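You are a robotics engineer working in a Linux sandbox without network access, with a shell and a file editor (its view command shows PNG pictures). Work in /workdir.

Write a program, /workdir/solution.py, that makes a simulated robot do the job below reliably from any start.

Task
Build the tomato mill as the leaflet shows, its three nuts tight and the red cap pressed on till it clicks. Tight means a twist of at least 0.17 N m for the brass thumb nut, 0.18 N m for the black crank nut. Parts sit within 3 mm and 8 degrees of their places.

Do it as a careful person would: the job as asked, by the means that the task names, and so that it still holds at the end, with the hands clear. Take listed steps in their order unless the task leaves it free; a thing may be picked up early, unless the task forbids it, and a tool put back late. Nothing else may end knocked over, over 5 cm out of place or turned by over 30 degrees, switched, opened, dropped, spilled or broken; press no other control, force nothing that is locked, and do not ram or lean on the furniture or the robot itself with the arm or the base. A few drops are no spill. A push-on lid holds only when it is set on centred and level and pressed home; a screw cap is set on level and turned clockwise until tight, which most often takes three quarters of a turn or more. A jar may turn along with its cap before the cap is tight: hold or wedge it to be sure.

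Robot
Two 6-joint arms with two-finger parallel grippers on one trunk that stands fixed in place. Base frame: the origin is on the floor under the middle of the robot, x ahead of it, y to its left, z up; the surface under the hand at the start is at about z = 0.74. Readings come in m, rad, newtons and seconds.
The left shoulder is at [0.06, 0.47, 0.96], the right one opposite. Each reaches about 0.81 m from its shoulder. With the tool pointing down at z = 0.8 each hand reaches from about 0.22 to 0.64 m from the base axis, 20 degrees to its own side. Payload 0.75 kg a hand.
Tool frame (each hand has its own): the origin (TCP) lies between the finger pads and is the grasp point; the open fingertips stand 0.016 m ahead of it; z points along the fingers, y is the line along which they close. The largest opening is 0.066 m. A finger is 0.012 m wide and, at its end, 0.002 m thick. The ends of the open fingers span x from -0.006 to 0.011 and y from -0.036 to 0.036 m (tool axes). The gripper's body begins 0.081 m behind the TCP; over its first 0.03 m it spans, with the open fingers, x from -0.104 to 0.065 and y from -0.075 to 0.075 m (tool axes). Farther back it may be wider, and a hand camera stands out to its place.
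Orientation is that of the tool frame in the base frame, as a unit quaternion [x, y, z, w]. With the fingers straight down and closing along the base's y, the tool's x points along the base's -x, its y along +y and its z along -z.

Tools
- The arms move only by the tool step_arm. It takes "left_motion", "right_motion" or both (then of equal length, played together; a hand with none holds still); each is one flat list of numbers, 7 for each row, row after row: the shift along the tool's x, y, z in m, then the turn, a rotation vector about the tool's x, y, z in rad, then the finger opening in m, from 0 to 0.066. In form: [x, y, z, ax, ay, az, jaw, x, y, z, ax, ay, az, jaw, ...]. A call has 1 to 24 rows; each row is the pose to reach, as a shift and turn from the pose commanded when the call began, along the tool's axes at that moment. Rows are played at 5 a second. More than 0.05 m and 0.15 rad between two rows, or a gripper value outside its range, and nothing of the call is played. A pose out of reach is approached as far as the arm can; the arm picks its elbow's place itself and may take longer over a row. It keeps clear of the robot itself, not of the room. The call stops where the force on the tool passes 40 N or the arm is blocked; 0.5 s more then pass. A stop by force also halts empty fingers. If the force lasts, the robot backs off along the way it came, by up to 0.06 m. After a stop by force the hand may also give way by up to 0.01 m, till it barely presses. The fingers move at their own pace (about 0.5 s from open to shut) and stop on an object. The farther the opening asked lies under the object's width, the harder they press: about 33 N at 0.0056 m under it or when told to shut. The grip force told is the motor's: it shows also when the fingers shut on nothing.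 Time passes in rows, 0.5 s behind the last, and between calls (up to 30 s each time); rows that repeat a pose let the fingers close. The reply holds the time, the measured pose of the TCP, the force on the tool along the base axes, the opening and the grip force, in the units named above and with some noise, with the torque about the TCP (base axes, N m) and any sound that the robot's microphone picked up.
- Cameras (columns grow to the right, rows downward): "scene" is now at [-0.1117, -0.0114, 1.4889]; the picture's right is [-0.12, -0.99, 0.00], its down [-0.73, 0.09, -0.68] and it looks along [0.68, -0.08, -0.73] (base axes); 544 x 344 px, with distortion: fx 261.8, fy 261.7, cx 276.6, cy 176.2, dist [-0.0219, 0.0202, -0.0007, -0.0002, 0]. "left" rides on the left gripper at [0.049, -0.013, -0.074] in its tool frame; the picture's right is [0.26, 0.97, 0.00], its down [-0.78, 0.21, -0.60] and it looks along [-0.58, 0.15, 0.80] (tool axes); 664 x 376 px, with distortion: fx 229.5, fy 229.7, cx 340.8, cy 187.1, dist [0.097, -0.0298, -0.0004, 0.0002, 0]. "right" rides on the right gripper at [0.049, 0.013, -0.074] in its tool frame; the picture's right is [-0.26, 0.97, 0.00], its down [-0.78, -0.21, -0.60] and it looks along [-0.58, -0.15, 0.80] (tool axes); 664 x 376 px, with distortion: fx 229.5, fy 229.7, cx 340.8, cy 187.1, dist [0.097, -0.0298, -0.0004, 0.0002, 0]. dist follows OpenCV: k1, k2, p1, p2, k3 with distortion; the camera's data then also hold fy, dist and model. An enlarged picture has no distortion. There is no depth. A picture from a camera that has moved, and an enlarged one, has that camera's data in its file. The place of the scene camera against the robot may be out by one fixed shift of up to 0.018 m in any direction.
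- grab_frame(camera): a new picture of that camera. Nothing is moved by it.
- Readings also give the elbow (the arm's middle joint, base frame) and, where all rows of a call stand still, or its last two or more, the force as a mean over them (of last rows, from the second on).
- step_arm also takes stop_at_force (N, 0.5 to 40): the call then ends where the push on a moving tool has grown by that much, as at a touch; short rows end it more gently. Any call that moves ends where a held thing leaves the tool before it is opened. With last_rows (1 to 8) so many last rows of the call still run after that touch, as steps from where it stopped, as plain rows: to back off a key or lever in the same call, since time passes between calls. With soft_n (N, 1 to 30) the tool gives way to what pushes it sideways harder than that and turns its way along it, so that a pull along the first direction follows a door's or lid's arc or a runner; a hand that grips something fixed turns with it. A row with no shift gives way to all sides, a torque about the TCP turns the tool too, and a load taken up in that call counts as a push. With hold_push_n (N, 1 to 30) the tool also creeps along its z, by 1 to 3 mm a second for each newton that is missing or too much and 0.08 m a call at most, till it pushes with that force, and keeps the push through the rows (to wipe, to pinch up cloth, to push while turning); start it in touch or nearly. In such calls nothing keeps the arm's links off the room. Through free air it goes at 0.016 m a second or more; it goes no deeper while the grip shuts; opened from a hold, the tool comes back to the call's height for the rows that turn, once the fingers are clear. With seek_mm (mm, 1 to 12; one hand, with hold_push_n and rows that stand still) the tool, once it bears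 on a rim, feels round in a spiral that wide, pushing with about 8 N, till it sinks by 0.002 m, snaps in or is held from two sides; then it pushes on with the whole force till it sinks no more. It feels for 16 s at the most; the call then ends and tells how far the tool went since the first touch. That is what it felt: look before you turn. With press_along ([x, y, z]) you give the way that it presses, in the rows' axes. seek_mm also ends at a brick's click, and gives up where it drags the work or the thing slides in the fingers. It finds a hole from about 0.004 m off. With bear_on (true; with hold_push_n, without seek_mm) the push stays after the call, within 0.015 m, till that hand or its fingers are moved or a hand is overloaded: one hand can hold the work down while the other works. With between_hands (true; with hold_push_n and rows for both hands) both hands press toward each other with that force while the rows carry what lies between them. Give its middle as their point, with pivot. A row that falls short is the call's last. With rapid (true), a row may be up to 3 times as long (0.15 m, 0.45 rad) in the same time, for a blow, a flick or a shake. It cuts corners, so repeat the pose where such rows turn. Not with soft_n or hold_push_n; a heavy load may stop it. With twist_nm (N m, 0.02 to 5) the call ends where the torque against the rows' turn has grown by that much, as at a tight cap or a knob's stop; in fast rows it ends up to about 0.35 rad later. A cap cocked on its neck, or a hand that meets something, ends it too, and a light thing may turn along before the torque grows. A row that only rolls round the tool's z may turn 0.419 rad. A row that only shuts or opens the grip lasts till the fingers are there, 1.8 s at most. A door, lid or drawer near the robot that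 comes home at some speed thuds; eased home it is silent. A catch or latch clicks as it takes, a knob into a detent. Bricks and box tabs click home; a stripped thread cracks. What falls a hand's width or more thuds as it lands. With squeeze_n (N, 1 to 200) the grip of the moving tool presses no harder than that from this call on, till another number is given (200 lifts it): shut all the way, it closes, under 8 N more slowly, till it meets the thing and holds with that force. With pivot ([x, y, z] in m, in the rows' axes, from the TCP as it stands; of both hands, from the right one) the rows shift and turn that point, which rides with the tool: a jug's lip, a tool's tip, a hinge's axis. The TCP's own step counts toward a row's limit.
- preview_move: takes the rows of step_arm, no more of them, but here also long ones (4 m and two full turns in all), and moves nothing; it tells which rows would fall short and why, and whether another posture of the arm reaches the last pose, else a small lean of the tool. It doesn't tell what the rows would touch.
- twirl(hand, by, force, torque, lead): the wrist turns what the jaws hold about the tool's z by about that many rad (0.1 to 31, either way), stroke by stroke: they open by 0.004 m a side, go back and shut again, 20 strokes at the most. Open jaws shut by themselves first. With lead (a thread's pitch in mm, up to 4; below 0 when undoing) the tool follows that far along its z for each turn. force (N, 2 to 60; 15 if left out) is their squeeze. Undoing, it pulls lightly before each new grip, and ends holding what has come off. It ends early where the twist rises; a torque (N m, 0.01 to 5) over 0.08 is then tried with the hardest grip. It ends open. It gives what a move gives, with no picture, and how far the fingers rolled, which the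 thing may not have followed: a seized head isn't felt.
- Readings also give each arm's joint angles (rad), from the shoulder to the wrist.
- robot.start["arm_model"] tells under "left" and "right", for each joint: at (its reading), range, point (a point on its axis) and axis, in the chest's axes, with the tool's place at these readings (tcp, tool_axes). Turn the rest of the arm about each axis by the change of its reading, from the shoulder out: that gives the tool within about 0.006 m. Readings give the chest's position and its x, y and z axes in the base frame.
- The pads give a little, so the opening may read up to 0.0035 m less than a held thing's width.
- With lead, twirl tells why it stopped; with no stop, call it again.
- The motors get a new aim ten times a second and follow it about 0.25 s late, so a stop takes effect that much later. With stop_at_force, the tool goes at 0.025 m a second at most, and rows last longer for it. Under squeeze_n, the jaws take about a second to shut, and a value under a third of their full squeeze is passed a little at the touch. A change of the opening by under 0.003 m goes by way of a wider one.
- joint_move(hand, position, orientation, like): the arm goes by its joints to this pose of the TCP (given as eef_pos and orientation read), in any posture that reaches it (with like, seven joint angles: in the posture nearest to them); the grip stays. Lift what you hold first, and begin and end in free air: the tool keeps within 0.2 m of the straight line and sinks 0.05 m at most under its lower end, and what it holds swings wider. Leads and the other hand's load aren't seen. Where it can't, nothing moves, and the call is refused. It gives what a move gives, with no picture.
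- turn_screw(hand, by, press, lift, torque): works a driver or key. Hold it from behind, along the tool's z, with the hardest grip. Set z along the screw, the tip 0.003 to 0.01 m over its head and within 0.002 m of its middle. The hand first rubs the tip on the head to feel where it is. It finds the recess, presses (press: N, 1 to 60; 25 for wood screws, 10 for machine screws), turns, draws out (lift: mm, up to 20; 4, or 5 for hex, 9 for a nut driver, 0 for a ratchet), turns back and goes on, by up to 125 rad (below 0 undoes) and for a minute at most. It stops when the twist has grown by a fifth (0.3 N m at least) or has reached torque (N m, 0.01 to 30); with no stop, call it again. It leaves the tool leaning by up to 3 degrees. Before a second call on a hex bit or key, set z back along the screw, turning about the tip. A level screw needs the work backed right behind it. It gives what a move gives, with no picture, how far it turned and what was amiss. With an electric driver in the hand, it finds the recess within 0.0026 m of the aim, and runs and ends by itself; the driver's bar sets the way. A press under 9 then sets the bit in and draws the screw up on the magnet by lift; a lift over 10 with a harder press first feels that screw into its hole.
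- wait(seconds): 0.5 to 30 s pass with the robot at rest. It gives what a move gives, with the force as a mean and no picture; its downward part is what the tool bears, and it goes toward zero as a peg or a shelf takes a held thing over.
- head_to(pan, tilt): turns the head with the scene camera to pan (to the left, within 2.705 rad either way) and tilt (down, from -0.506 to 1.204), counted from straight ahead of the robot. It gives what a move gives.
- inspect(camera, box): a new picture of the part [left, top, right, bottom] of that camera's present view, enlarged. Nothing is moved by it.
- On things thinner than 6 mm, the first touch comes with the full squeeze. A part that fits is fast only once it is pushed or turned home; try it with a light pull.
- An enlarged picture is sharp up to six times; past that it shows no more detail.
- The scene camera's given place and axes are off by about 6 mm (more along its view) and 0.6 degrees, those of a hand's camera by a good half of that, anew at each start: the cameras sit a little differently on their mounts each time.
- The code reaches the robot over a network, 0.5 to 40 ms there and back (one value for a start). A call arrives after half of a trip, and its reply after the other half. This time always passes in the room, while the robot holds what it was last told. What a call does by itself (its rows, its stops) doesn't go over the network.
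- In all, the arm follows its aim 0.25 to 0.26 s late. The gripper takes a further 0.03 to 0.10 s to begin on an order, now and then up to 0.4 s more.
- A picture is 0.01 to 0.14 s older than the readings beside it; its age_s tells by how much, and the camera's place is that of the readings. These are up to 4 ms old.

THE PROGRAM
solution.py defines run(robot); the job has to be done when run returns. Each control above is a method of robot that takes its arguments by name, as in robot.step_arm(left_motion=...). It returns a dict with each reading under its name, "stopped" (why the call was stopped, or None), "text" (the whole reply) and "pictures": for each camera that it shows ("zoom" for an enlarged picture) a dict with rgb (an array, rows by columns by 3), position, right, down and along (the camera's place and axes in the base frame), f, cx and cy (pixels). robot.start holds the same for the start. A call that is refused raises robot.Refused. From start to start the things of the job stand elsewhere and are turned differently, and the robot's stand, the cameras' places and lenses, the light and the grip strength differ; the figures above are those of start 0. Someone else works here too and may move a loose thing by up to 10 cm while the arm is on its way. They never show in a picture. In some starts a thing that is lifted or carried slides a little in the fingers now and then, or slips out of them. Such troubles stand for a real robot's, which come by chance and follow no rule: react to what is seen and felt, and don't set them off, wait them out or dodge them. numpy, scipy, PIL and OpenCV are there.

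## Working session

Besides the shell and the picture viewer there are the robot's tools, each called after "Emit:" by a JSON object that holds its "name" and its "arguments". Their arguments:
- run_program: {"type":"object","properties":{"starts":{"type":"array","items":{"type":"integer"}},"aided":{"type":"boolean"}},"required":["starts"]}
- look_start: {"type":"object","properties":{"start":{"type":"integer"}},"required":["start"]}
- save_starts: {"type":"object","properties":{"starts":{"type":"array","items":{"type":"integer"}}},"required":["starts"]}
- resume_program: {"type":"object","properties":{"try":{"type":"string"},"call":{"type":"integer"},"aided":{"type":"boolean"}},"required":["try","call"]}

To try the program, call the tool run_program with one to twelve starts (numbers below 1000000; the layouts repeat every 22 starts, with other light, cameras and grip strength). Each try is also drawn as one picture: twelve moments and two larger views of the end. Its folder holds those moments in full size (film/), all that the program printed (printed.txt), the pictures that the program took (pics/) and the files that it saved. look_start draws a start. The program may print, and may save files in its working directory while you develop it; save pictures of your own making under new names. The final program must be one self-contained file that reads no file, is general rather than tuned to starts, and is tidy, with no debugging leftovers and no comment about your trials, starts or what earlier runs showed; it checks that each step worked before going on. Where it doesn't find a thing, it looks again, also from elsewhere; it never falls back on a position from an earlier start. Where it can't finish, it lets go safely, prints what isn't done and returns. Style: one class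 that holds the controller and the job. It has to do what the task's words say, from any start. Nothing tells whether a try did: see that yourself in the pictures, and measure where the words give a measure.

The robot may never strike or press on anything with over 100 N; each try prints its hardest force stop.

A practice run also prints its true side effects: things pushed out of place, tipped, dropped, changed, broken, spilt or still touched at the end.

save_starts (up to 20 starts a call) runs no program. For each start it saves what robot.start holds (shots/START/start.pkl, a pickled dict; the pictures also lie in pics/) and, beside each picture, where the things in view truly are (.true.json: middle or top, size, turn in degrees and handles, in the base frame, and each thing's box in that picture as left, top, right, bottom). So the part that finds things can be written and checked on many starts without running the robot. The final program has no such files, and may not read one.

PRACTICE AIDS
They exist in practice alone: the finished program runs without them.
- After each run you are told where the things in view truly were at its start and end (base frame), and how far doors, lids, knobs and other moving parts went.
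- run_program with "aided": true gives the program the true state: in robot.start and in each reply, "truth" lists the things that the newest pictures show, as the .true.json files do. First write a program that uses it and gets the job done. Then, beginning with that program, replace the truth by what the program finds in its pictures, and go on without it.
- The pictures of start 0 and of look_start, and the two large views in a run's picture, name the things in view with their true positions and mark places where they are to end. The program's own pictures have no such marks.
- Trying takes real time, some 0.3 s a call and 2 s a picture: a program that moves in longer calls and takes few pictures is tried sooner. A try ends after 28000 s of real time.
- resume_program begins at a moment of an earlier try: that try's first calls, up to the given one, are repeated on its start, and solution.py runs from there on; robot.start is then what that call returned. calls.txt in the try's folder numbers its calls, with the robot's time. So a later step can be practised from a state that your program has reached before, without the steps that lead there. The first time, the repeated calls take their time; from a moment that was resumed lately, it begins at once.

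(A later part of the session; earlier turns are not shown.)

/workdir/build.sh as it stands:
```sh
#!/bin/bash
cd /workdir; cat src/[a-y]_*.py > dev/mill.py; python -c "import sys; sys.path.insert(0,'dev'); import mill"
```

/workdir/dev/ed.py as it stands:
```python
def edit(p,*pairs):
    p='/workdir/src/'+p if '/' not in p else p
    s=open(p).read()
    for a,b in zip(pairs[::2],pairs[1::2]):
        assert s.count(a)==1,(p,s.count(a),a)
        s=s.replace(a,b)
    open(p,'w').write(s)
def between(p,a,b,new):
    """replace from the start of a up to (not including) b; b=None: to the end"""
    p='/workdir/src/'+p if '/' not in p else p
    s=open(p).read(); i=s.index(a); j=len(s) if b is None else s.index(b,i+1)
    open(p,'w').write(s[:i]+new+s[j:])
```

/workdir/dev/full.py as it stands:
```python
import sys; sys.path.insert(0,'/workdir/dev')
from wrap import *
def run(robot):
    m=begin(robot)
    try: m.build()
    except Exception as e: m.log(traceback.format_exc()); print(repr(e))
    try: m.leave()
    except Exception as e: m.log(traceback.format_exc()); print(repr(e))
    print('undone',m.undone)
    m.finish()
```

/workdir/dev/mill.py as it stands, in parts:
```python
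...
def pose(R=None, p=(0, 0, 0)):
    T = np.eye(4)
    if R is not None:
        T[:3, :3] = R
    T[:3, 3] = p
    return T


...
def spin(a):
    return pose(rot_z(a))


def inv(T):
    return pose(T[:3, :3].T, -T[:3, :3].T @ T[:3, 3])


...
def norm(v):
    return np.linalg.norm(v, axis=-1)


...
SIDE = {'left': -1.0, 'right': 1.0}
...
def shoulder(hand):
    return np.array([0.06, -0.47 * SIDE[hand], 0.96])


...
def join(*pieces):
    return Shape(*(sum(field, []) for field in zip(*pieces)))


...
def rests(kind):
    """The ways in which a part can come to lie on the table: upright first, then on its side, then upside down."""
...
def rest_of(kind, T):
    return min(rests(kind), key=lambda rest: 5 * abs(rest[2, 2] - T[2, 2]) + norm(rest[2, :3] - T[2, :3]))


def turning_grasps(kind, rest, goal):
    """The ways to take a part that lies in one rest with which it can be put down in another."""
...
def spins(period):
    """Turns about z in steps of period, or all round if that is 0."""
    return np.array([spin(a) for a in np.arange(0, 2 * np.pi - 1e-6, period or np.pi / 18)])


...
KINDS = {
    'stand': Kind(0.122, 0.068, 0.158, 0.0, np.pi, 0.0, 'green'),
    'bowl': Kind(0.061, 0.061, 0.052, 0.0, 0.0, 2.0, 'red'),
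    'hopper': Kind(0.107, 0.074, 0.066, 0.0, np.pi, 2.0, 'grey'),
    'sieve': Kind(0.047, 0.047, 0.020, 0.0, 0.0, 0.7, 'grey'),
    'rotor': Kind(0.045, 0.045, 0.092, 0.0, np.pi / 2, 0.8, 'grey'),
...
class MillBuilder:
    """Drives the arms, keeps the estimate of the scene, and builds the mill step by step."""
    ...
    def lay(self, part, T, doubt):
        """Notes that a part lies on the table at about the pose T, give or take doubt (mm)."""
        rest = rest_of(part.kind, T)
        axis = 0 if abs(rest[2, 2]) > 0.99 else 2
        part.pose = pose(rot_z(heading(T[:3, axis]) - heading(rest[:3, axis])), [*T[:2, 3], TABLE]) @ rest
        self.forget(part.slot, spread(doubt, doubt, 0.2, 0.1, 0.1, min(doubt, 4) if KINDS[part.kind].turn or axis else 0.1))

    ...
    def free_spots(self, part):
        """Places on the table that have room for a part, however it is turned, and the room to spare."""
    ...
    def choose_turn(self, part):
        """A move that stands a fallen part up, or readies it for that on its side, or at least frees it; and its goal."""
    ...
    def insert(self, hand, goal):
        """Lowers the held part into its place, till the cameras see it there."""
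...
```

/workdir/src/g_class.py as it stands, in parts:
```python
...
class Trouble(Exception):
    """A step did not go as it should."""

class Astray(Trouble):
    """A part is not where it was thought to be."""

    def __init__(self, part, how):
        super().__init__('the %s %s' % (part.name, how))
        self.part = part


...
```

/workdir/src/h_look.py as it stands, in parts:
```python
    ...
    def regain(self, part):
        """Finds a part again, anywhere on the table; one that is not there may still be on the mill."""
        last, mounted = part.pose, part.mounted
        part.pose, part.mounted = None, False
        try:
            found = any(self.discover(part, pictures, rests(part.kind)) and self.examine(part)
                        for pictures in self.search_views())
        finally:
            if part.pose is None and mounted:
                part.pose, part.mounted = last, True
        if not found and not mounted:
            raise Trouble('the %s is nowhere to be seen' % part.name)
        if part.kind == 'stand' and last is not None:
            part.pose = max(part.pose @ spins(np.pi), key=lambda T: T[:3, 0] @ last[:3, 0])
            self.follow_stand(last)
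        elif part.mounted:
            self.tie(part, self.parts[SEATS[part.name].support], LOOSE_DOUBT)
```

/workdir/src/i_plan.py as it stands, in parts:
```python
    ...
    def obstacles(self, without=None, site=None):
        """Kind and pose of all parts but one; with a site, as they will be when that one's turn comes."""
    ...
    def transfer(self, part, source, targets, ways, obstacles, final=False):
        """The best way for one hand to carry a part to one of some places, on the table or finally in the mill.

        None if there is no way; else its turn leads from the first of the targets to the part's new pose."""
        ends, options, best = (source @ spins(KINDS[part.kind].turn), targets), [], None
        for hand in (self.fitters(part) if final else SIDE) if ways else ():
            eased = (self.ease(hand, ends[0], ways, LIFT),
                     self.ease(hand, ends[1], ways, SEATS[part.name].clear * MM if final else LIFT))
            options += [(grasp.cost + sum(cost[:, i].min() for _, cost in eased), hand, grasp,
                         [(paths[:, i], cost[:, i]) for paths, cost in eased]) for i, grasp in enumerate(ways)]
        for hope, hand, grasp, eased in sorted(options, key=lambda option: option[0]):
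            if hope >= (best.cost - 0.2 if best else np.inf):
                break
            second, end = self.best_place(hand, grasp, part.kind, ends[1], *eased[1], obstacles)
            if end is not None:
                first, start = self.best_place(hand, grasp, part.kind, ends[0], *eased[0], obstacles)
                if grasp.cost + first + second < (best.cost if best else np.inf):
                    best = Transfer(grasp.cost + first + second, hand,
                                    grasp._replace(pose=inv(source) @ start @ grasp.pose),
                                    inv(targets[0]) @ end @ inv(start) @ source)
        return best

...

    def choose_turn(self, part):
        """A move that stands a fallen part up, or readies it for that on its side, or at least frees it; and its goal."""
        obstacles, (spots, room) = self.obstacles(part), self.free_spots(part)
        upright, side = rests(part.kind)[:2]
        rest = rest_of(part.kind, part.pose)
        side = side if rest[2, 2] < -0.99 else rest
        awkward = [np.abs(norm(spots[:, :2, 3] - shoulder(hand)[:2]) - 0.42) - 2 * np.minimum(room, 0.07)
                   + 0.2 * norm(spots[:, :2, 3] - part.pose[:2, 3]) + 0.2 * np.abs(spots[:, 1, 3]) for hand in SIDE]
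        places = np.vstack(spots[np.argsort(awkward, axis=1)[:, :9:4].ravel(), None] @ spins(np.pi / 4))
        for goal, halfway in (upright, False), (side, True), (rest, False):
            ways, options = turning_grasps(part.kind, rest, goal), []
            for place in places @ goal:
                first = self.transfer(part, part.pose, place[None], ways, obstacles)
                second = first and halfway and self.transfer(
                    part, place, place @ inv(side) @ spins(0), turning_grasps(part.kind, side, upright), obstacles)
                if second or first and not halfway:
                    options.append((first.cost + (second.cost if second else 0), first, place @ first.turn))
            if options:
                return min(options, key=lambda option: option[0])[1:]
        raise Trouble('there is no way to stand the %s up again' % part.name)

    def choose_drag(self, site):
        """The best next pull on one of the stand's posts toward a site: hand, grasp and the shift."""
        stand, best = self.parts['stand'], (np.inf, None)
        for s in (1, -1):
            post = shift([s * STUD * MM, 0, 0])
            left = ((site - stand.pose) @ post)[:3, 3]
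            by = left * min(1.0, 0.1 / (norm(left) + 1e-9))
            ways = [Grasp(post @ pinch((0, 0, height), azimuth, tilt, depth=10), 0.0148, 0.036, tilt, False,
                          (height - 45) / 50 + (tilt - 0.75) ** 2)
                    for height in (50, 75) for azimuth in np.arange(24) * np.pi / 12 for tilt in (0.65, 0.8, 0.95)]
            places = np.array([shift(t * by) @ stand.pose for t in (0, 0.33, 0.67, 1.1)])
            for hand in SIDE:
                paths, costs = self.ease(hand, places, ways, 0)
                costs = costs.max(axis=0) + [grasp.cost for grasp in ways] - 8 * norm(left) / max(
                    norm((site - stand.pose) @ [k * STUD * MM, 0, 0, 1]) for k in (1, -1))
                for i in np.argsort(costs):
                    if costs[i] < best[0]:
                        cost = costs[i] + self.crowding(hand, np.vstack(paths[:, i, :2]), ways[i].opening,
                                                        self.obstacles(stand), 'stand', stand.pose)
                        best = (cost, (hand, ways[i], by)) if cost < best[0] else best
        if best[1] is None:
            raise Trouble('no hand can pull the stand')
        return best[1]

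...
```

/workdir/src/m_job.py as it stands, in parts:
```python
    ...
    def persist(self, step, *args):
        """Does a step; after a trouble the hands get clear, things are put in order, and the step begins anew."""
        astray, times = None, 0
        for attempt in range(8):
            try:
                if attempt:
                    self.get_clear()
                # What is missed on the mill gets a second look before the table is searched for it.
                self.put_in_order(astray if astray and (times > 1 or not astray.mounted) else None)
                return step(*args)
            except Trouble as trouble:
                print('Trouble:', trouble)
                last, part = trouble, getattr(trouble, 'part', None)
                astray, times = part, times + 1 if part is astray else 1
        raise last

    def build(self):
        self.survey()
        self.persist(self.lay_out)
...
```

```bash
cd /workdir; cat dev/smoke.py | head -70; ls runs/030_start13/ | head; sed -n '/ 221  339.5/,/ 268  466/p' runs/030_start13/log.txt | cut -c1-200 | head -50
```

```text
"""Kinematic mock: catches code errors. usage: smoke.py RUN"""
import sys,os; sys.path.insert(0,'/workdir/dev')
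from wrap import *
run=sys.argv[1]; os.makedirs('/tmp/smoke',exist_ok=True); os.chdir('/tmp/smoke'); os.system('rm -rf /tmp/smoke/*')
class Fake:
    class Refused(Exception): pass
    start=None
    def __init__(s): s.t=0; s.turned={}; s.hold={h:None for h in SIDE}
    def reply(s,stopped=None,**k):
        r=dict(text='',stopped=stopped,clock=s.t,**k)
        for h in SIDE:
            T=forward(h,s.q[h]); r.update({h+'_joint angles':np.insert(s.q[h],2,0),h+'_orientation':Rotation.from_matrix(T[:3,:3]).as_quat(),h+'_eef_pos':T[:3,3],h+'_opening':s.w[h],h+'_contact_force':s.F[h],h+'_ft_torque':-T[:3,2]*s.tw[h]})
        return r
    def go(s,h,aim,jaw):
        m=s.m; a=m.arms[h]; s.cmd[h]=aim; q=aim-(m.aim_for(h,aim,np.zeros(6))-aim); s.F[h]=np.zeros(3); out={}
        p=a.held
        if p and p.name in SEATS and m.parts[SEATS[p.name].support].mounted:
            T=m.tool(h,q)@p.in_hand; d=(T-m.seat(p))[:3,3]-(0.007*Z if p.kind in('brass','black') else 0)
            if norm(d[:2])<0.01 and d[2]<0:
                q=m.joints(h,shift(-d[2]*Z)@m.tool(h,q)); s.F[h]=-d[2]*1500*Z
                if p.kind=='cap' and d[2]<-0.004: out['heard']='snap'
        s.tw[h]=0
        if jaw==0:
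            s.w[h]=s.width
            for n in m.parts.values():
                if n.kind in('brass','black') and n.mounted and norm((n.pose-m.tool(h,q))[:3,3])<0.03:
                    s.w[h]=0.025; s.turned[n.name]=s.turned.get(n.name,0)+SIDE[h]*(q[5]-s.q[h][5]); s.tw[h]=min(max(0,s.turned[n.name]-44),0.4)
        else: s.w[h]=jaw
        s.q[h]=q; return out
    def step_arm(s,left_motion=None,right_motion=None,twist_nm=None):
        h='left' if left_motion else 'right'; rows=np.array(left_motion or right_motion).reshape(-1,7); assert len(rows)<=24
        T0=forward(h,s.cmd[h]); last=np.eye(4); out={}
        for r in rows:
            T=pose(rot(r[3:6]),r[:3]); d=twist(np.eye(4),inv(last)@T); last=T; assert 0<=r[6]<=0.066
            assert norm(d[:3])<0.05 and (norm(d[3:])<0.15 or norm(d[3:5])<1e-3 and abs(d[5])<0.419),d
            aim=inverse(h,T0@T); aim[5]=s.cmd[h][5]+wrap(aim[5]-s.cmd[h][5]); out.update(s.go(h,aim,r[6])); s.t+=0.2
            if twist_nm and s.tw[h]>twist_nm: return s.reply('twist')
        s.t+=0.5; return s.reply(**out)
    def joint_move(s,hand,position,orientation,like): s.go(hand,np.delete(like,2),s.m.arms[hand].jaw); return s.reply()
    def head_to(s,**k): return s.reply()
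class M(Dev):
    overlays=False
    def snap(s,camera,*a): return SimpleNamespace(camera=camera)
    def flush(s): pass
    def save(s,*a,**k): pass
    def observe(s,*a): return True
    def track(s,*a): pass
    def take_hold(s,part,hand,grasp): F.width=grasp.width; return super().take_hold(part,hand,grasp)
F=Fake(); d,_=pickle.load(open(glob.glob('/workdir/runs/%s/ck_*_survey.pkl'%run)[0],'rb')); m=M.__new__(M); vars(m).update(d); m.robot=Proxy(F); m.setup(); F.m=m
for p in m.parts.values(): p.shape=SHAPES[p.kind]
exec(open('/workdir/dev/smoke_patch.py').read())
F.q={h:a.q for h,a in m.arms.items()}; F.cmd={h:a.aim for h,a in m.arms.items()}; F.w={h:OPEN for h in SIDE}; F.F={h:np.zeros(3) for h in SIDE}; F.tw={h:0 for h in SIDE}
for a in m.arms.values(): a.drive[:,2]=0; a.drive_doubt*=0
M.survey=lambda s:None; M.learn_drive=lambda *a:None
if len(sys.argv)>2:
    import fall; M.examine=lambda s,p:True
    for n in ['first brass nut','cap','black nut','grip','crank','rotor']:
        p=m.parts[n]; R=rests(p.kind); t=time.process_time()
        try:
            fall.topple(m,p,R[1],R[2] if len(R)>2 and p.kind!='crank' else None)
            if len(R)>2 and p.kind!='crank': fall.topple(m,p,R[2])
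            print(n,p.pose[2].round(3),end=' '); m.stand_up(p); print(p.pose[2].round(3),time.process_time()-t)
        except Trouble as e: print(n,e); m.get_clear()
    sys.exit()
m.build(); m.leave(); print(m.undone,m.robot.n,F.t,time.process_time())
calls.txt
ck_0068_survey.pkl
ex_0119.pkl
ex_0144.pkl
ex_0168.pkl
ex_0221.pkl
ex_0245.pkl
ex_0627.pkl
ex_0653.pkl
ex_0678.pkl
 221  339.5     EXAMINED cap ['0.62/88 a0.69', '0.60/94 a0.55', '0.64/134 a0.66'] [-0.  0. -1.]
 221  339.5     see l cap 0.83/141 -7.2 -4 7 0.1 -0.1 -0
 221  339.5   -> True
 221  339.5 stand_up cap
 221  339.5   pick cap left G(tilt 0.20)
 225  373.0     see l cap*0 0.79/141 -2.3 0.8 5.2 -0.3 -0.3 -0
 227  375.5     see l stand 0.88/116 ; bridge 0.99/133 ; crank 0.81/73 ; cap 0.94/47 -0.4 0.1 0.8 -0 -0 0
 229  376.9     see l cap 0.87/229 -1.8 1.7 4.1 -0.2 -0.2 -0
 229  376.9     settle 1 [ 0.3 -0.5 -0.3 -0.6 -0.2 -0.2]
 230  378.7     settle 0 [ 0.7  0.7  0.1  0.2 -0.1 -0. ]
 233  382.1     see l cap*0 0.91/168 0.3 -0.1 0.8 -1.3 -2.6 -0
 233  382.1   put_down left [374.  100.  752.8] 0.0333
 237  387.1     see l cap*0 0.81/169 
 241  392.2     see l cap 0.90/220 -3 2.3 5.2 -0.1 -0.4 0
 241  392.2   examine cap
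 245  396.9     EXAMINED cap ['0.55/92 a0.76', '0.57/96 a0.55', '0.61/135 a0.71'] [ 0.  0. -1.]
 245  396.9     see l cap 0.83/140 -4.6 -4.9 5.8 0.2 0 0
 245  396.9   -> True
 245  396.9   pick cap right G(tilt 0.80)
 251  438.8     see r cap*0 0.84/137 -3.4 1.4 6 0.1 -0.2 0
 253  441.3     see r stand 0.99/69 -1.9 -0.4 0.4 0.2 -0 -0.2; bowl 0.77/53 ; rotor 0.90/60 -1.9 0.2 0.7 -0.1 -0 0; black 0.79/34 1.8 -0.6 -0.1 -0 0 0.1; cap 0.92/49 0.9 -0 -0.2 -0 -0 -0
 255  442.7     see r cap 0.89/232 -4.5 0.1 2.6 -0 -0 0
 255  442.7     settle 1 [-0.8  0.7 -0.9  0.   0.2  0.5]
 256  444.4     settle 0 [-0.  -0.  -0.2 -0.1  0.1 -0.1]
 259  447.9     see r cap*0 0.89/149 2.3 0.1 0.8 -0.7 -1.4 -0
 259  447.9   put_down right [ 224.  -100.   752.8] 0.0333
 264  461.3     see r cap*0 0.95/159 
 266  463.4     ! heard: thud, thud ['heard']
 268  466.1     TROUBLE Astray the cap did not stay where it was put
```

```bash
cd /workdir; cat > dev/t_turn.py <<'E'
import sys; sys.path.insert(0,'/workdir/dev')
from wrap import *
def load(run):
    d,_=pickle.load(open(glob.glob('/workdir/runs/%s/ck_*_survey.pkl'%run)[0],'rb')); m=MillBuilder.__new__(MillBuilder); vars(m).update(d)
    for p in m.parts.values(): p.shape=SHAPES[p.kind]
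    return m
if __name__=='__main__':
  rng=np.random.default_rng(1)
  for run in ('030_start13','028_start27'):
    m=load(run)
    for name in ('cap','black nut','grip','crank','rotor'):
        p=m.parts[name]; home=p.pose; R=rests(p.kind); out=[]
        for k in range(5):
            spots,room=m.free_spots(p); spots=spots[(np.abs(spots[:,1,3])<0.35)&(spots[:,0,3]>0.28)&(spots[:,0,3]<0.56)]
            p.pose=spots[rng.integers(len(spots))]@spin(rng.uniform(0,6.3))@R[1+k%(len(R)-1)]; s='%.2f,%.2f %s'%(*p.pose[:2,3],'FS'[int(p.pose[2,2]>-0.9)]); t=time.process_time()
            try:
                for i in range(5):
                    plan,p.pose=m.choose_turn(p); s+='>'+('U' if p.pose[2,2]>0.9 else 'F' if p.pose[2,2]<-0.9 else 'S')+'%.0f'%plan.cost
                    if p.pose[2,2]>0.9: break
            except Trouble as e: s+=' NONE'
            out.append(s+' %.0fs'%(time.process_time()-t))
        p.pose=home; print(name,' | '.join(out),flush=True)
E
time python dev/t_turn.py
```

```text
cap 0.42,0.13 S>S0>U1 8s | 0.45,-0.10 F>S16>U2 4s | 0.52,-0.25 S>S0>U1 9s | 0.55,-0.15 F>S2>U2 3s | 0.37,0.15 S>S0>U1 10s
black nut 0.53,-0.15 S>S0>U0 7s | 0.33,0.13 F>S2>U11 4s | 0.30,-0.15 S>S0>U1 12s | 0.53,-0.17 F>S2>U1 3s | 0.40,0.08 S>S0>U0 9s
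grip 0.35,-0.05 S>U0 0s | 0.43,0.08 S>U5 1s | 0.55,-0.32 S>S0>U0 8s | 0.38,-0.05 S>S0>U0 8s | 0.33,-0.12 S>S0>U1 10s
crank 0.41,0.08 S>S1>U1 2s | 0.51,-0.10 S>S1>U1 3s | 0.56,-0.10 S>S1>U1 2s | 0.56,-0.12 S>S15>U1 2s | 0.41,0.08 S>S1>U1 2s
rotor 0.46,-0.10 S NONE 1s | 0.46,0.08 S>U2 0s | 0.46,-0.02 S>S1>U1 2s | 0.51,0.03 S NONE 1s | 0.46,-0.10 S>S1>U1 3s
cap 0.30,-0.02 S>S1>U1 12s | 0.37,0.18 F>F1>F0>F0>F0>F0 132s | 0.30,0.18 S>U12 1s | 0.35,-0.35 F>S2>U1 3s | 0.47,-0.17 S>U7 1s
black nut 0.48,0.25 S>S0>U1 14s | 0.48,-0.22 F>F0>S2>U1 14s | 0.30,0.20 S>U1 1s | 0.33,0.15 F>F0>F0>F0>F0>F0 129s | 0.53,-0.27 S>S0>U1 8s
grip 0.53,-0.25 S>U13 1s | 0.38,0.15 S>S0>U0 13s | 0.33,0.20 S>U1 1s | 0.48,0.33 S>S0>U0 14s | 0.55,-0.35 S>S0>U0 10s
crank 0.53,-0.27 S>S9>U1 2s | 0.51,-0.30 S>U22 0s | 0.51,-0.30 S>U6 0s | 0.56,-0.35 S>S1>U1 2s | 0.53,-0.32 S>U1 0s
rotor 0.36,0.15 S>U12 0s | 0.54,0.33 S>S0>U1 3s | 0.54,0.33 S>S9>U1 3s | 0.51,-0.25 S>S19>U1 3s | 0.54,0.28 S>S16>U1 4s
real	8m20.736s
user	8m1.542s
sys	0m1.990s
```

```bash
cd /workdir; python - <<'E'
import sys; sys.path.insert(0,'dev')
from ed import *
between('i_plan.py','    def choose_turn(','    def choose_drag(','''    def choose_turn(self, part):
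        """A move that stands a fallen part up, or readies it for the next quarter turn, or frees it; and its goal."""
        obstacles, (spots, room) = self.obstacles(part), self.free_spots(part)
        rest, (upright, side) = rest_of(part.kind, part.pose), rests(part.kind)[:2]
        awkward = [np.abs(norm(spots[:, :2, 3] - shoulder(hand)[:2]) - 0.42) - 2 * np.minimum(room, 0.07)
                   + 0.2 * norm(spots[:, :2, 3] - part.pose[:2, 3]) + 0.2 * np.abs(spots[:, 1, 3])
                   + 5 * np.maximum(0.33 - spots[:, 0, 3], 0) for hand in SIDE]
        places = np.vstack(spots[np.argsort(awkward, axis=1)[:, :21:5].ravel(), None] @ spins(np.pi / 4))
        steps = [(side, upright), (rest, side)] if rest[2, 2] < -0.99 else [(upright, None), (rest, upright)]
        for goal, then in steps + [(rest, None)]:
            targets = places[::8 if goal[2, 2] < -0.99 else 1] @ goal
            if then is not None:
                ways = turning_grasps(part.kind, goal, then)
                later = [self.transfer(part, T, T @ inv(goal) @ spins(np.pi / 6) @ then, ways, obstacles) for T in targets]
                targets = targets[[plan is not None and plan.cost < 8 for plan in later]]
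            plan = len(targets) and self.transfer(part, part.pose, targets, turning_grasps(part.kind, rest, goal), obstacles)
            if plan:
                return plan, targets[0] @ plan.turn
        raise Trouble('there is no way to stand the %s up again' % part.name)

''')
edit('i_plan.py',"""        ends, options, best = (source @ spins(KINDS[part.kind].turn), targets), [], None
""","""        like = spins(KINDS[part.kind].turn if abs(source[2, 2]) > 0.9 else 2 * np.pi)
        ends, options, best = (source @ like, targets), [], None
""")
edit('m_job.py',"""                astray, times = part, times + 1 if part is astray else 1
""","""                astray, times = part, times + 1 if part is astray else 1
                complaints.append(str(trouble))
                if complaints.count(str(trouble)) > (1 if isinstance(trouble, Hopeless) else 4):
                    break
""","        astray, times = None, 0\n","        astray, times, complaints = None, 0, []\n","for attempt in range(8):","for attempt in range(10):")
edit('g_class.py','''class Astray(Trouble):''','''class Hopeless(Trouble):
    """A thorough search has come to nothing."""


class Astray(Trouble):''')
edit('h_look.py',"raise Trouble('the %s is nowhere to be seen'","raise Hopeless('the %s is nowhere to be seen'")
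edit('i_plan.py',"raise Trouble('there is no way to stand the","raise Hopeless('there is no way to stand the")
E
./build.sh; sed -i 's/range(5):\n            spots/range(3):/; s/for k in range(5)/for k in range(4)/' dev/t_turn.py; (timeout 200 python dev/t_turn.py &  python dev/smoke.py 028_start38; wait)
```

```text
cap 0.42,0.13 S>S0>U1 2s | 0.45,-0.10 F>S3 NONE 4s | 0.52,-0.25 S>S0>U1 2s | 0.55,-0.15 F>S1>S1>U2 4s
[] 582 913.900000000052 16.832262188
black nut 0.38,0.33 S NONE 2s | 0.53,-0.15 F>S1 NONE 4s | 0.33,0.13 S>U1 0s | 0.30,-0.15 F>S1 NONE 5s
grip 0.53,-0.22 S>U1 0s | 0.40,0.05 S>U14 0s | 0.35,-0.05 S>U1 0s | 0.43,0.08 S>U3 0s
crank 0.53,-0.07 S>U2 0s | 0.41,0.03 S>S1>U5 2s | 0.38,0.08 S>U12 0s | 0.41,0.08 S>S2>U7 2s
rotor 0.51,-0.02 S>S0>U3 2s | 0.54,0.05 S>U1 0s | 0.54,-0.02 S NONE 2s | 0.41,0.08 S>S23>U1 2s
cap 0.42,-0.32 S>U4 0s | 0.45,-0.12 F>S1 NONE 5s | 0.42,0.20 S>U1 0s | 0.50,0.30 F>S20 NONE 5s
black nut 0.45,-0.25 S>S0>U1 2s | 0.30,0.15 F>S1 NONE 5s | 0.43,-0.35 S>U1 0s | 0.30,0.20 F>S2 NONE 4s
grip 0.35,0.05 S>U2 0s | 0.48,-0.15 S>S11>U1 3s | 0.48,-0.17 S>S0>U1 2s | 0.45,-0.12 S NONE 3s
crank 0.48,-0.35 S>U1 0s | 0.51,-0.35 S>U1 0s | 0.56,-0.35 S>U15 0s | 0.56,-0.32 S>U1 0s
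rotor 0.51,-0.25 S>S16>U2 2s | 0.34,0.15 S>S0>U1 2s | 0.54,-0.25 S>S1>U2 2s | 0.54,0.28 S>S18>U1 1s
```

```bash
cd /workdir; python - <<'E'
import sys; sys.path.insert(0,'dev')
from ed import *
edit('i_plan.py',"""        like = spins(KINDS[part.kind].turn if abs(source[2, 2]) > 0.9 else 2 * np.pi)
        ends, options, best = (source @ like, targets), [], None
""","""        sources = source @ spins(KINDS[part.kind].turn)
        ends, options, best = (sources[sources[:, 2, :3] @ source[2, :3] > 0.8], targets), [], None
""")
edit('/workdir/dev/t_turn.py',"plan,p.pose=m.choose_turn(p);","plan,T=m.choose_turn(p); m.lay(p,T,2);")
E
./build.sh; timeout 250 python dev/t_turn.py
```

```text
cap 0.42,0.13 S>S0>U1 5s | 0.45,-0.10 F>S3>U1 4s | 0.52,-0.25 S>S0>U1 4s | 0.55,-0.15 F>S1>U1 4s
black nut 0.38,0.33 S>U5 0s | 0.53,-0.15 F>S1>U1 4s | 0.33,0.13 S>U1 0s | 0.30,-0.15 F>S1>U2 5s
grip 0.53,-0.22 S>U1 0s | 0.40,0.05 S>U14 0s | 0.35,-0.05 S>U0 0s | 0.43,0.08 S>U2 0s
crank 0.53,-0.07 S>U2 0s | 0.41,0.03 S>S1>U5 2s | 0.38,0.08 S>U12 0s | 0.41,0.08 S>S2>U7 2s
rotor 0.51,-0.02 S>S0>U3 2s | 0.54,0.05 S>U1 0s | 0.54,-0.02 S NONE 2s | 0.41,0.08 S>S23>U1 2s
cap 0.42,-0.32 S>U4 0s | 0.45,-0.12 F>S1>U1 5s | 0.42,0.20 S>U1 0s | 0.50,0.30 F>S20>U1 4s
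black nut 0.45,-0.25 S>S0>U3 4s | 0.30,0.15 F>S1>U6 5s | 0.43,-0.35 S>U1 0s | 0.30,0.20 F>S2>U1 4s
grip 0.35,0.05 S>U2 0s | 0.48,-0.15 S>U7 0s | 0.48,-0.17 S>S0>U3 5s | 0.45,-0.12 S>S0>U1 4s
crank 0.48,-0.35 S>U1 0s | 0.51,-0.35 S>U1 0s | 0.56,-0.35 S>U15 0s | 0.56,-0.32 S>U1 0s
rotor 0.51,-0.25 S>S16>U2 1s | 0.34,0.15 S>S0>U1 1s | 0.54,-0.25 S>S1>U2 2s | 0.54,0.28 S>S18>U1 1s
```

```bash
cd /workdir; python dev/smoke.py 028_start38; cp dev/full.py solution.py
```

```text
[] 582 913.900000000052 15.548362145
```

Emit:
{"name": "run_program", "arguments": {"starts": [17,19,24,25,26,29,30,31,32,33,35,36]}}

```text
start 17: the program ran to its end; ended at 1568 s after 1085 calls; force stops 0; side effects: none; picture: runs/031_start17/film.png
truly, at the start (base frame, m): tomato mill stand middle [0.461, -0.057, 0.819], turned -88.0 degrees; sauce bowl middle [0.438, 0.168, 0.766], turned -84.0 degrees; mill hopper middle [0.406, -0.516, 0.773], turned -89.0 degrees; sieve disc middle [0.598, 0.273, 0.75], turned -9.0 degrees; mill rotor middle [0.355, 0.362, 0.786], turned -116.0 degrees; mill bridge middle [0.353, -0.127, 0.745], turned 94.0 degrees; mill crank middle [0.597, -0.147, 0.767], turned 37.0 degrees; wooden grip middle [0.573, 0.06, 0.758], turned -173.0 degrees; brass thumb nut middle [0.496, 0.312, 0.746], turned -103.0 degrees; brass thumb nut middle [0.56, 0.157, 0.746], turned 40.0 degrees; black crank nut middle [0.579, -0.351, 0.747], turned -108.0 degrees; red grip cap middle [0.592, -0.042, 0.747], turned 12.0 degrees
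truly, at the end (base frame, m): tomato mill stand middle [0.374, -0.035, 0.819], turned -90.0 degrees; sauce bowl middle [0.374, -0.035, 0.78], turned -135.0 degrees; mill hopper middle [0.375, -0.035, 0.845], turned 90.0 degrees; sieve disc middle [0.374, -0.036, 0.825], turned -40.0 degrees; mill rotor middle [0.374, -0.035, 0.865], turned 84.0 degrees; mill bridge middle [0.374, -0.035, 0.883], turned -90.0 degrees; mill crank middle [0.372, -0.005, 0.918], turned 93.0 degrees; wooden grip middle [0.371, 0.024, 0.916], turned 176.0 degrees; brass thumb nut middle [0.375, 0.059, 0.894], turned -9.0 degrees; brass thumb nut middle [0.374, -0.129, 0.894], turned -119.0 degrees; black crank nut middle [0.374, -0.034, 0.907], turned -42.0 degrees; red grip cap middle [0.371, 0.025, 0.942], turned 135.0 degrees
Trouble: the bowl is not where it was
Trouble: the black nut does not show on its thread
undone []

start 19: the program ran to its end; ended at 1646 s after 1095 calls; force stops 0; side effects: none; picture: runs/031_start19/film.png
truly, at the start (base frame, m): tomato mill stand middle [0.445, -0.093, 0.819], turned -88.0 degrees; sauce bowl middle [0.341, 0.169, 0.766], turned -120.0 degrees; mill hopper middle [0.399, -0.465, 0.773], turned 100.0 degrees; sieve disc middle [0.567, 0.356, 0.75], turned -134.0 degrees; mill rotor middle [0.582, 0.213, 0.786], turned -171.0 degrees; mill bridge middle [0.299, -0.141, 0.745], turned -96.0 degrees; mill crank middle [0.603, 0.052, 0.767], turned 157.0 degrees; wooden grip middle [0.34, 0.017, 0.758], turned 13.0 degrees; brass thumb nut middle [0.609, -0.037, 0.746], turned 135.0 degrees; brass thumb nut middle [0.576, -0.234, 0.746], turned 73.0 degrees; black crank nut middle [0.556, -0.45, 0.747],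 turned -178.0 degrees; red grip cap middle [0.495, -0.275, 0.747], turned 18.0 degrees
truly, at the end (base frame, m): tomato mill stand middle [0.347, -0.053, 0.819], turned -46.0 degrees; sauce bowl middle [0.347, -0.053, 0.78], turned -109.0 degrees; mill hopper middle [0.347, -0.052, 0.845], turned -46.0 degrees; sieve disc middle [0.347, -0.053, 0.825], turned 172.0 degrees; mill rotor middle [0.347, -0.052, 0.865], turned -143.0 degrees; mill bridge middle [0.347, -0.052, 0.883], turned 134.0 degrees; mill crank middle [0.326, -0.032, 0.918], turned 135.0 degrees; wooden grip middle [0.305, -0.01, 0.917], turned 38.0 degrees; brass thumb nut middle [0.412, -0.121, 0.894], turned -176.0 degrees; brass thumb nut middle [0.282, 0.015, 0.894], turned 171.0 degrees; black crank nut middle [0.346, -0.052, 0.907], turned 175.0 degrees; red grip cap middle [0.305, -0.01, 0.943], turned 95.0 degrees
undone []

start 24: the program ran to its end; ended at 1531 s after 1046 calls; force stops 0; side effects: none; picture: runs/031_start24/film.png
truly, at the start (base frame, m): tomato mill stand middle [0.456, -0.065, 0.819], turned 93.0 degrees; sauce bowl middle [0.356, 0.148, 0.766], turned -85.0 degrees; mill hopper middle [0.392, -0.422, 0.773], turned -92.0 degrees; sieve disc middle [0.439, 0.391, 0.75], turned -43.0 degrees; mill rotor middle [0.485, 0.138, 0.786], turned -2.0 degrees; mill bridge middle [0.29, -0.119, 0.745], turned -94.0 degrees; mill crank middle [0.599, -0.132, 0.767], turned -47.0 degrees; wooden grip middle [0.659, 0.222, 0.758], turned -171.0 degrees; brass thumb nut middle [0.344, 0.01, 0.746], turned 158.0 degrees; brass thumb nut middle [0.582, -0.057, 0.746], turned 125.0 degrees; black crank nut middle [0.618, -0.366, 0.747],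 turned 16.0 degrees
truly, at the end (base frame, m): tomato mill stand middle [0.373, -0.048, 0.819], turned 84.0 degrees; sauce bowl middle [0.374, -0.049, 0.78], turned -128.0 degrees; mill hopper middle [0.374, -0.047, 0.845], turned 84.0 degrees; sieve disc middle [0.373, -0.048, 0.825], turned -20.0 degrees; mill rotor middle [0.374, -0.047, 0.865], turned -103.0 degrees; mill bridge middle [0.373, -0.047, 0.883], turned -96.0 degrees; mill crank middle [0.376, -0.017, 0.917], turned 87.0 degrees; wooden grip middle [0.378, 0.013, 0.916], turned 149.0 degrees; brass thumb nut middle [0.383, 0.046, 0.894], turned -100.0 degrees; brass thumb nut middle [0.363, -0.141, 0.894], turned -66.0 degrees; black crank nut middle [0.374, -0.045, 0.907], turned 104.0 degrees; red grip cap middle [0.378, 0.014, 0.942], turned -143.0 degrees
undone []

start 25: the program ran to its end; ended at 1623 s after 1131 calls; force stops 0; side effects: none; picture: runs/031_start25/film.png
truly, at the start (base frame, m): tomato mill stand middle [0.446, -0.003, 0.819], turned -95.0 degrees; sauce bowl middle [0.334, 0.289, 0.766], turned -167.0 degrees; mill hopper middle [0.354, -0.349, 0.773], turned -99.0 degrees; sieve disc middle [0.594, 0.339, 0.75], turned -62.0 degrees; mill rotor middle [0.592, 0.202, 0.786], turned -168.0 degrees; mill bridge middle [0.308, -0.04, 0.745], turned -101.0 degrees; mill crank middle [0.582, -0.213, 0.767], turned -90.0 degrees; wooden grip middle [0.585, 0.075, 0.758], turned -79.0 degrees; brass thumb nut middle [0.423, 0.462, 0.746], turned -4.0 degrees; brass thumb nut middle [0.392, -0.167, 0.746], turned 11.0 degrees; black crank nut middle [0.559, -0.001, 0.747], turned -34.0 degrees; red grip cap middle [0.526, -0.309, 0.747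], turned 80.0 degrees
truly, at the end (base frame, m): tomato mill stand middle [0.363, -0.031, 0.819], turned -46.0 degrees; sauce bowl middle [0.363, -0.033, 0.78], turned 133.0 degrees; mill hopper middle [0.364, -0.031, 0.845], turned 134.0 degrees; sieve disc middle [0.364, -0.032, 0.825], turned 22.0 degrees; mill rotor middle [0.363, -0.031, 0.865], turned 130.0 degrees; mill bridge middle [0.363, -0.031, 0.883], turned 135.0 degrees; mill crank middle [0.34, -0.01, 0.917], turned 138.0 degrees; wooden grip middle [0.318, 0.01, 0.916], turned -104.0 degrees; brass thumb nut middle [0.297, 0.036, 0.894], turned 50.0 degrees; brass thumb nut middle [0.428, -0.099, 0.894], turned 155.0 degrees; black crank nut middle [0.362, -0.03, 0.907], turned -44.0 degrees; red grip cap middle [0.318, 0.01, 0.942], turned 179.0 degrees
Trouble: the bridge is not where it was
undone []

start 26: the program ran to its end; ended at 1567 s after 1098 calls; force stops 0; side effects: none; picture: runs/031_start26/film.png
truly, at the start (base frame, m): tomato mill stand middle [0.468, -0.053, 0.819], turned -82.0 degrees; sauce bowl middle [0.516, 0.176, 0.766], turned 171.0 degrees; mill hopper middle [0.378, -0.345, 0.773], turned -88.0 degrees; sieve disc middle [0.588, 0.361, 0.75], turned 174.0 degrees; mill rotor middle [0.337, 0.377, 0.786], turned -117.0 degrees; mill bridge middle [0.301, 0.034, 0.745], turned -93.0 degrees; mill crank middle [0.587, -0.201, 0.767], turned -106.0 degrees; wooden grip middle [0.343, -0.113, 0.758], turned 158.0 degrees; brass thumb nut middle [0.307, 0.239, 0.746], turned 26.0 degrees; brass thumb nut middle [0.634, -0.332, 0.746], turned -25.0 degrees; black crank nut middle [0.554, -0.355, 0.747], turned -107.0 degrees; red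 grip cap middle [0.595, -0.042, 0.747], turned -173.0 degrees
truly, at the end (base frame, m): tomato mill stand middle [0.369, -0.033, 0.819], turned -81.0 degrees; sauce bowl middle [0.369, -0.034, 0.78], turned 127.0 degrees; mill hopper middle [0.37, -0.034, 0.845], turned 99.0 degrees; sieve disc middle [0.37, -0.035, 0.825], turned 123.0 degrees; mill rotor middle [0.37, -0.033, 0.865], turned 93.0 degrees; mill bridge middle [0.37, -0.034, 0.883], turned -81.0 degrees; mill crank middle [0.364, -0.004, 0.918], turned 102.0 degrees; wooden grip middle [0.358, 0.025, 0.916], turned 112.0 degrees; brass thumb nut middle [0.355, 0.06, 0.894], turned 136.0 degrees; brass thumb nut middle [0.384, -0.126, 0.894], turned 133.0 degrees; black crank nut middle [0.37, -0.032, 0.907], turned -46.0 degrees; red grip cap middle [0.358, 0.026, 0.942], turned -150.0 degrees
undone []

start 29: the program ran to its end; ended at 1692 s after 1207 calls; force stops 0; side effects: none; picture: runs/031_start29/film.png
truly, at the start (base frame, m): tomato mill stand middle [0.475, -0.126, 0.819], turned 0.0 degrees; sauce bowl middle [0.312, 0.204, 0.766], turned -10.0 degrees; mill hopper middle [0.31, -0.468, 0.773], turned -78.0 degrees; sieve disc middle [0.462, 0.257, 0.75], turned 26.0 degrees; mill rotor middle [0.456, 0.044, 0.786], turned 138.0 degrees; mill bridge middle [0.254, -0.093, 0.745], turned -104.0 degrees; mill crank middle [0.48, -0.264, 0.767], turned -154.0 degrees; wooden grip middle [0.55, 0.076, 0.758], turned 39.0 degrees; brass thumb nut middle [0.58, 0.124, 0.746], turned 92.0 degrees; brass thumb nut middle [0.382, -0.24, 0.746], turned 56.0 degrees; black crank nut middle [0.575, -0.562, 0.747], turned -78.0 degrees; red grip cap middle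 [0.446, -0.508, 0.747], turned -84.0 degrees
truly, at the end (base frame, m): tomato mill stand middle [0.36, -0.056, 0.819], turned -28.0 degrees; sauce bowl middle [0.361, -0.057, 0.78], turned 22.0 degrees; mill hopper middle [0.361, -0.056, 0.845], turned 153.0 degrees; sieve disc middle [0.361, -0.057, 0.825], turned -62.0 degrees; mill rotor middle [0.36, -0.056, 0.865], turned 146.0 degrees; mill bridge middle [0.36, -0.056, 0.883], turned 152.0 degrees; mill crank middle [0.333, -0.043, 0.917], turned 155.0 degrees; wooden grip middle [0.306, -0.031, 0.916], turned 18.0 degrees; brass thumb nut middle [0.277, -0.012, 0.894], turned -106.0 degrees; brass thumb nut middle [0.443, -0.1, 0.894], turned -178.0 degrees; black crank nut middle [0.359, -0.056, 0.907], turned -26.0 degrees; red grip cap middle [0.305, -0.03, 0.942], turned 2.0 degrees
undone []

start 30: the program ran to its end; ended at 1531 s after 1078 calls; force stops 0; side effects: none; picture: runs/031_start30/film.png
truly, at the start (base frame, m): tomato mill stand middle [0.539, 0.039, 0.819], turned 131.0 degrees; sauce bowl middle [0.301, 0.413, 0.766], turned 18.0 degrees; mill hopper middle [0.352, -0.19, 0.773], turned -4.0 degrees; sieve disc middle [0.475, 0.477, 0.75], turned 53.0 degrees; mill rotor middle [0.405, 0.274, 0.786], turned 81.0 degrees; mill bridge middle [0.283, 0.113, 0.745], turned -76.0 degrees; mill crank middle [0.353, -0.33, 0.767], turned 56.0 degrees; wooden grip middle [0.514, 0.332, 0.758], turned -87.0 degrees; brass thumb nut middle [0.625, 0.377, 0.746], turned -69.0 degrees; brass thumb nut middle [0.327, -0.031, 0.746], turned 174.0 degrees; black crank nut middle [0.427, -0.379, 0.747], turned -19.0 degrees; red grip cap middle [0.45, 0.192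, 0.747], turned 22.0 degrees
truly, at the end (base frame, m): tomato mill stand middle [0.327, 0.011, 0.819], turned 130.0 degrees; sauce bowl middle [0.327, 0.011, 0.78], turned -40.0 degrees; mill hopper middle [0.327, 0.011, 0.845], turned -50.0 degrees; sieve disc middle [0.326, 0.012, 0.825], turned -10.0 degrees; mill rotor middle [0.327, 0.011, 0.865], turned 33.0 degrees; mill bridge middle [0.327, 0.011, 0.883], turned -50.0 degrees; mill crank middle [0.347, -0.012, 0.917], turned -47.0 degrees; wooden grip middle [0.367, -0.034, 0.916], turned 172.0 degrees; brass thumb nut middle [0.267, 0.083, 0.894], turned -14.0 degrees; brass thumb nut middle [0.387, -0.061, 0.894], turned -59.0 degrees; black crank nut middle [0.328, 0.01, 0.907], turned -75.0 degrees; red grip cap middle [0.368, -0.034, 0.942], turned -55.0 degrees
undone []

start 31: the program ran to its end; ended at 1539 s after 1073 calls; force stops 0; side effects: none; picture: runs/031_start31/film.png
truly, at the start (base frame, m): tomato mill stand middle [0.453, 0.063, 0.819], turned 96.0 degrees; sauce bowl middle [0.34, 0.316, 0.766], turned -63.0 degrees; mill hopper middle [0.4, -0.243, 0.773], turned 66.0 degrees; sieve disc middle [0.496, 0.312, 0.75], turned -93.0 degrees; mill rotor middle [0.62, -0.009, 0.786], turned 31.0 degrees; mill bridge middle [0.353, 0.025, 0.745], turned -90.0 degrees; mill crank middle [0.694, -0.181, 0.767], turned -146.0 degrees; wooden grip middle [0.597, 0.278, 0.758], turned -99.0 degrees; brass thumb nut middle [0.277, 0.514, 0.746], turned -75.0 degrees; brass thumb nut middle [0.307, -0.023, 0.746], turned 56.0 degrees; black crank nut middle [0.604, -0.33, 0.747], turned -71.0 degrees; red grip cap middle [0.616, -0.423, 0.747], turned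 -55.0 degrees
truly, at the end (base frame, m): tomato mill stand middle [0.355, -0.019, 0.819], turned 131.0 degrees; sauce bowl middle [0.356, -0.019, 0.78], turned -64.0 degrees; mill hopper middle [0.354, -0.018, 0.845], turned 131.0 degrees; sieve disc middle [0.355, -0.019, 0.825], turned -141.0 degrees; mill rotor middle [0.355, -0.019, 0.865], turned 35.0 degrees; mill bridge middle [0.356, -0.019, 0.883], turned -50.0 degrees; mill crank middle [0.335, 0.002, 0.918], turned 133.0 degrees; wooden grip middle [0.315, 0.024, 0.917], turned -135.0 degrees; brass thumb nut middle [0.293, 0.053, 0.894], turned -28.0 degrees; brass thumb nut middle [0.416, -0.09, 0.894], turned -155.0 degrees; black crank nut middle [0.354, -0.019, 0.907], turned -116.0 degrees; red grip cap middle [0.315, 0.024, 0.943], turned 19.0 degrees
undone []

start 32: the program ran to its end; ended at 790 s after 436 calls; force stops 0; side effects: none; picture: runs/031_start32/film.png
truly, at the start (base frame, m): tomato mill stand middle [0.433, -0.099, 0.819], turned -11.0 degrees; sauce bowl middle [0.296, 0.184, 0.766], turned 179.0 degrees; mill hopper middle [0.293, -0.389, 0.773], turned 59.0 degrees; sieve disc middle [0.417, 0.382, 0.75], turned -50.0 degrees; mill rotor middle [0.636, 0.268, 0.786], turned 14.0 degrees; mill bridge middle [0.272, -0.018, 0.745], turned -87.0 degrees; mill crank middle [0.552, -0.313, 0.767], turned -117.0 degrees; wooden grip middle [0.239, -0.181, 0.758], turned -33.0 degrees; brass thumb nut middle [0.566, 0.038, 0.746], turned -118.0 degrees; brass thumb nut middle [0.58, -0.474, 0.746], turned 146.0 degrees; black crank nut middle [0.566, -0.219, 0.747], turned 49.0 degrees; red grip cap middle [0.5, -0.302, 0.747], turned -9.0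 degrees; tomato mill leaflet middle [0.751, -0.065, 0.873], turned -88.0 degrees
truly, at the end (base frame, m): tomato mill stand middle [0.375, -0.049, 0.819], turned -44.0 degrees; sauce bowl middle [0.376, -0.051, 0.78], turned -152.0 degrees; mill hopper middle [0.375, -0.049, 0.845], turned -44.0 degrees; sieve disc middle [0.375, -0.051, 0.825], turned -34.0 degrees; mill rotor middle [0.375, -0.051, 0.865], turned -45.0 degrees; mill bridge middle [0.218, 0.032, 0.745], turned -88.0 degrees; mill crank middle [0.552, -0.313, 0.767], turned -117.0 degrees; wooden grip middle [0.239, -0.181, 0.758], turned -33.0 degrees; brass thumb nut middle [0.502, 0.125, 0.746], turned -168.0 degrees; brass thumb nut middle [0.58, -0.474, 0.746], turned 146.0 degrees; black crank nut middle [0.566, -0.219, 0.747], turned 49.0 degrees; red grip cap middle [0.5, -0.302, 0.747], turned -9.0 degrees
Trouble: the bridge is not where it was
Trouble: there is no way to bring the bridge to the mill
Trouble: there is no way to bring the bridge to the mill
Trouble: there is no way to bring the bridge to the mill
Trouble: there is no way to bring the bridge to the mill
Trouble: there is no way to bring the bridge to the mill
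Trouble('there is no way to bring the bridge to the mill')
undone ['bridge', 'first brass nut', 'second brass nut', 'crank', 'black nut', 'grip', 'cap', 'last turn of the crank']

start 33: the program ran to its end; ended at 1635 s after 1158 calls; force stops 0; side effects: none; picture: runs/031_start33/film.png
truly, at the start (base frame, m): tomato mill stand middle [0.423, -0.202, 0.819], turned 179.0 degrees; sauce bowl middle [0.413, 0.067, 0.766], turned 97.0 degrees; mill hopper middle [0.297, -0.408, 0.773], turned 56.0 degrees; sieve disc middle [0.362, 0.268, 0.75], turned 141.0 degrees; mill rotor middle [0.566, 0.017, 0.786], turned -175.0 degrees; mill bridge middle [0.278, -0.147, 0.745], turned -90.0 degrees; mill crank middle [0.603, -0.094, 0.767], turned -108.0 degrees; wooden grip middle [0.465, -0.294, 0.758], turned -95.0 degrees; brass thumb nut middle [0.263, 0.071, 0.746], turned -61.0 degrees; brass thumb nut middle [0.399, -0.098, 0.746], turned -44.0 degrees; black crank nut middle [0.41, -0.581, 0.747], turned 97.0 degrees; red grip cap middle [0.519, -0.48, 0.747], turned 124.0 degrees
truly, at the end (base frame, m): tomato mill stand middle [0.327, -0.067, 0.819], turned 159.0 degrees; sauce bowl middle [0.327, -0.069, 0.78], turned 102.0 degrees; mill hopper middle [0.328, -0.067, 0.845], turned -21.0 degrees; sieve disc middle [0.329, -0.069, 0.825], turned -172.0 degrees; mill rotor middle [0.328, -0.068, 0.865], turned 154.0 degrees; mill bridge middle [0.327, -0.069, 0.883], turned -21.0 degrees; mill crank middle [0.299, -0.059, 0.917], turned 163.0 degrees; wooden grip middle [0.27, -0.05, 0.916], turned -51.0 degrees; brass thumb nut middle [0.239, -0.034, 0.894], turned -84.0 degrees; brass thumb nut middle [0.415, -0.1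, 0.894], turned 64.0 degrees; black crank nut middle [0.326, -0.067, 0.907], turned -176.0 degrees; red grip cap middle [0.27, -0.05, 0.942], turned -101.0 degrees
Trouble: the left arm was stopped: stopped in row 10 (left hand): the held thing left the tool; the commanded pose is now the measured one
undone []

start 35: the program ran to its end; ended at 1901 s after 1343 calls; force stops 0; side effects: none; picture: runs/031_start35/film.png
truly, at the start (base frame, m): tomato mill stand middle [0.525, 0.263, 0.819], turned -150.0 degrees; sauce bowl middle [0.312, 0.247, 0.766], turned 101.0 degrees; mill hopper middle [0.394, -0.245, 0.773], turned -60.0 degrees; sieve disc middle [0.488, 0.478, 0.75], turned 82.0 degrees; mill rotor middle [0.559, 0.053, 0.786], turned 99.0 degrees; mill bridge middle [0.286, 0.023, 0.745], turned -76.0 degrees; mill crank middle [0.635, -0.102, 0.767], turned -78.0 degrees; wooden grip middle [0.332, 0.359, 0.758], turned 101.0 degrees; brass thumb nut middle [0.286, 0.439, 0.746], turned -41.0 degrees; brass thumb nut middle [0.397, -0.437, 0.746], turned -31.0 degrees; black crank nut middle [0.574, -0.28, 0.747], turned -16.0 degrees; red grip cap middle [0.614, -0.191, 0.747], turned 0.0 degrees
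truly, at the end (base frame, m): tomato mill stand middle [0.324, -0.005, 0.819], turned -130.0 degrees; sauce bowl middle [0.324, -0.006, 0.78], turned 20.0 degrees; mill hopper middle [0.325, -0.004, 0.845], turned -129.0 degrees; sieve disc middle [0.324, -0.005, 0.825], turned 22.0 degrees; mill rotor middle [0.324, -0.005, 0.865], turned 135.0 degrees; mill bridge middle [0.324, -0.005, 0.883], turned -129.0 degrees; mill crank middle [0.341, 0.018, 0.918], turned 53.0 degrees; wooden grip middle [0.359, 0.042, 0.917], turned -24.0 degrees; brass thumb nut middle [0.384, 0.068, 0.894], turned 0.0 degrees; brass thumb nut middle [0.264, -0.077, 0.894], turned -161.0 degrees; black crank nut middle [0.324, -0.004, 0.907], turned 19.0 degrees; red grip cap middle [0.359, 0.042, 0.944], turned 34.0 degrees
Trouble: the bridge does not go into its place
undone []

start 36: the program ran to its end; ended at 1673 s after 1165 calls; force stops 0; side effects: none; picture: runs/031_start36/film.png
truly, at the start (base frame, m): tomato mill stand middle [0.456, 0.055, 0.819], turned -90.0 degrees; sauce bowl middle [0.338, 0.314, 0.766], turned 162.0 degrees; mill hopper middle [0.433, -0.281, 0.773], turned 142.0 degrees; sieve disc middle [0.455, 0.486, 0.75], turned 177.0 degrees; mill rotor middle [0.5, 0.259, 0.786], turned -175.0 degrees; mill bridge middle [0.339, -0.035, 0.745], turned -80.0 degrees; mill crank middle [0.631, -0.072, 0.767], turned 23.0 degrees; wooden grip middle [0.583, 0.068, 0.758], turned -99.0 degrees; brass thumb nut middle [0.615, 0.275, 0.746], turned 69.0 degrees; brass thumb nut middle [0.643, -0.282, 0.746], turned -66.0 degrees; black crank nut middle [0.607, -0.142, 0.747], turned 92.0 degrees; red grip cap middle [0.427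, -0.126, 0.747], turned -102.0 degrees
truly, at the end (base frame, m): tomato mill stand middle [0.363, -0.02, 0.819], turned -92.0 degrees; sauce bowl middle [0.364, -0.022, 0.78], turned 112.0 degrees; mill hopper middle [0.364, -0.02, 0.845], turned -92.0 degrees; sieve disc middle [0.364, -0.021, 0.825], turned 73.0 degrees; mill rotor middle [0.363, -0.021, 0.865], turned 80.0 degrees; mill bridge middle [0.363, -0.021, 0.883], turned -92.0 degrees; mill crank middle [0.364, 0.009, 0.918], turned 89.0 degrees; wooden grip middle [0.364, 0.039, 0.917], turned -115.0 degrees; brass thumb nut middle [0.367, 0.074, 0.894], turned 163.0 degrees; brass thumb nut middle [0.359, -0.114, 0.894], turned 146.0 degrees; black crank nut middle [0.363, -0.02, 0.907], turned 104.0 degrees; red grip cap middle [0.364, 0.039, 0.943], turned -132.0 degrees
Trouble: the bowl is not where it was
undone []
```

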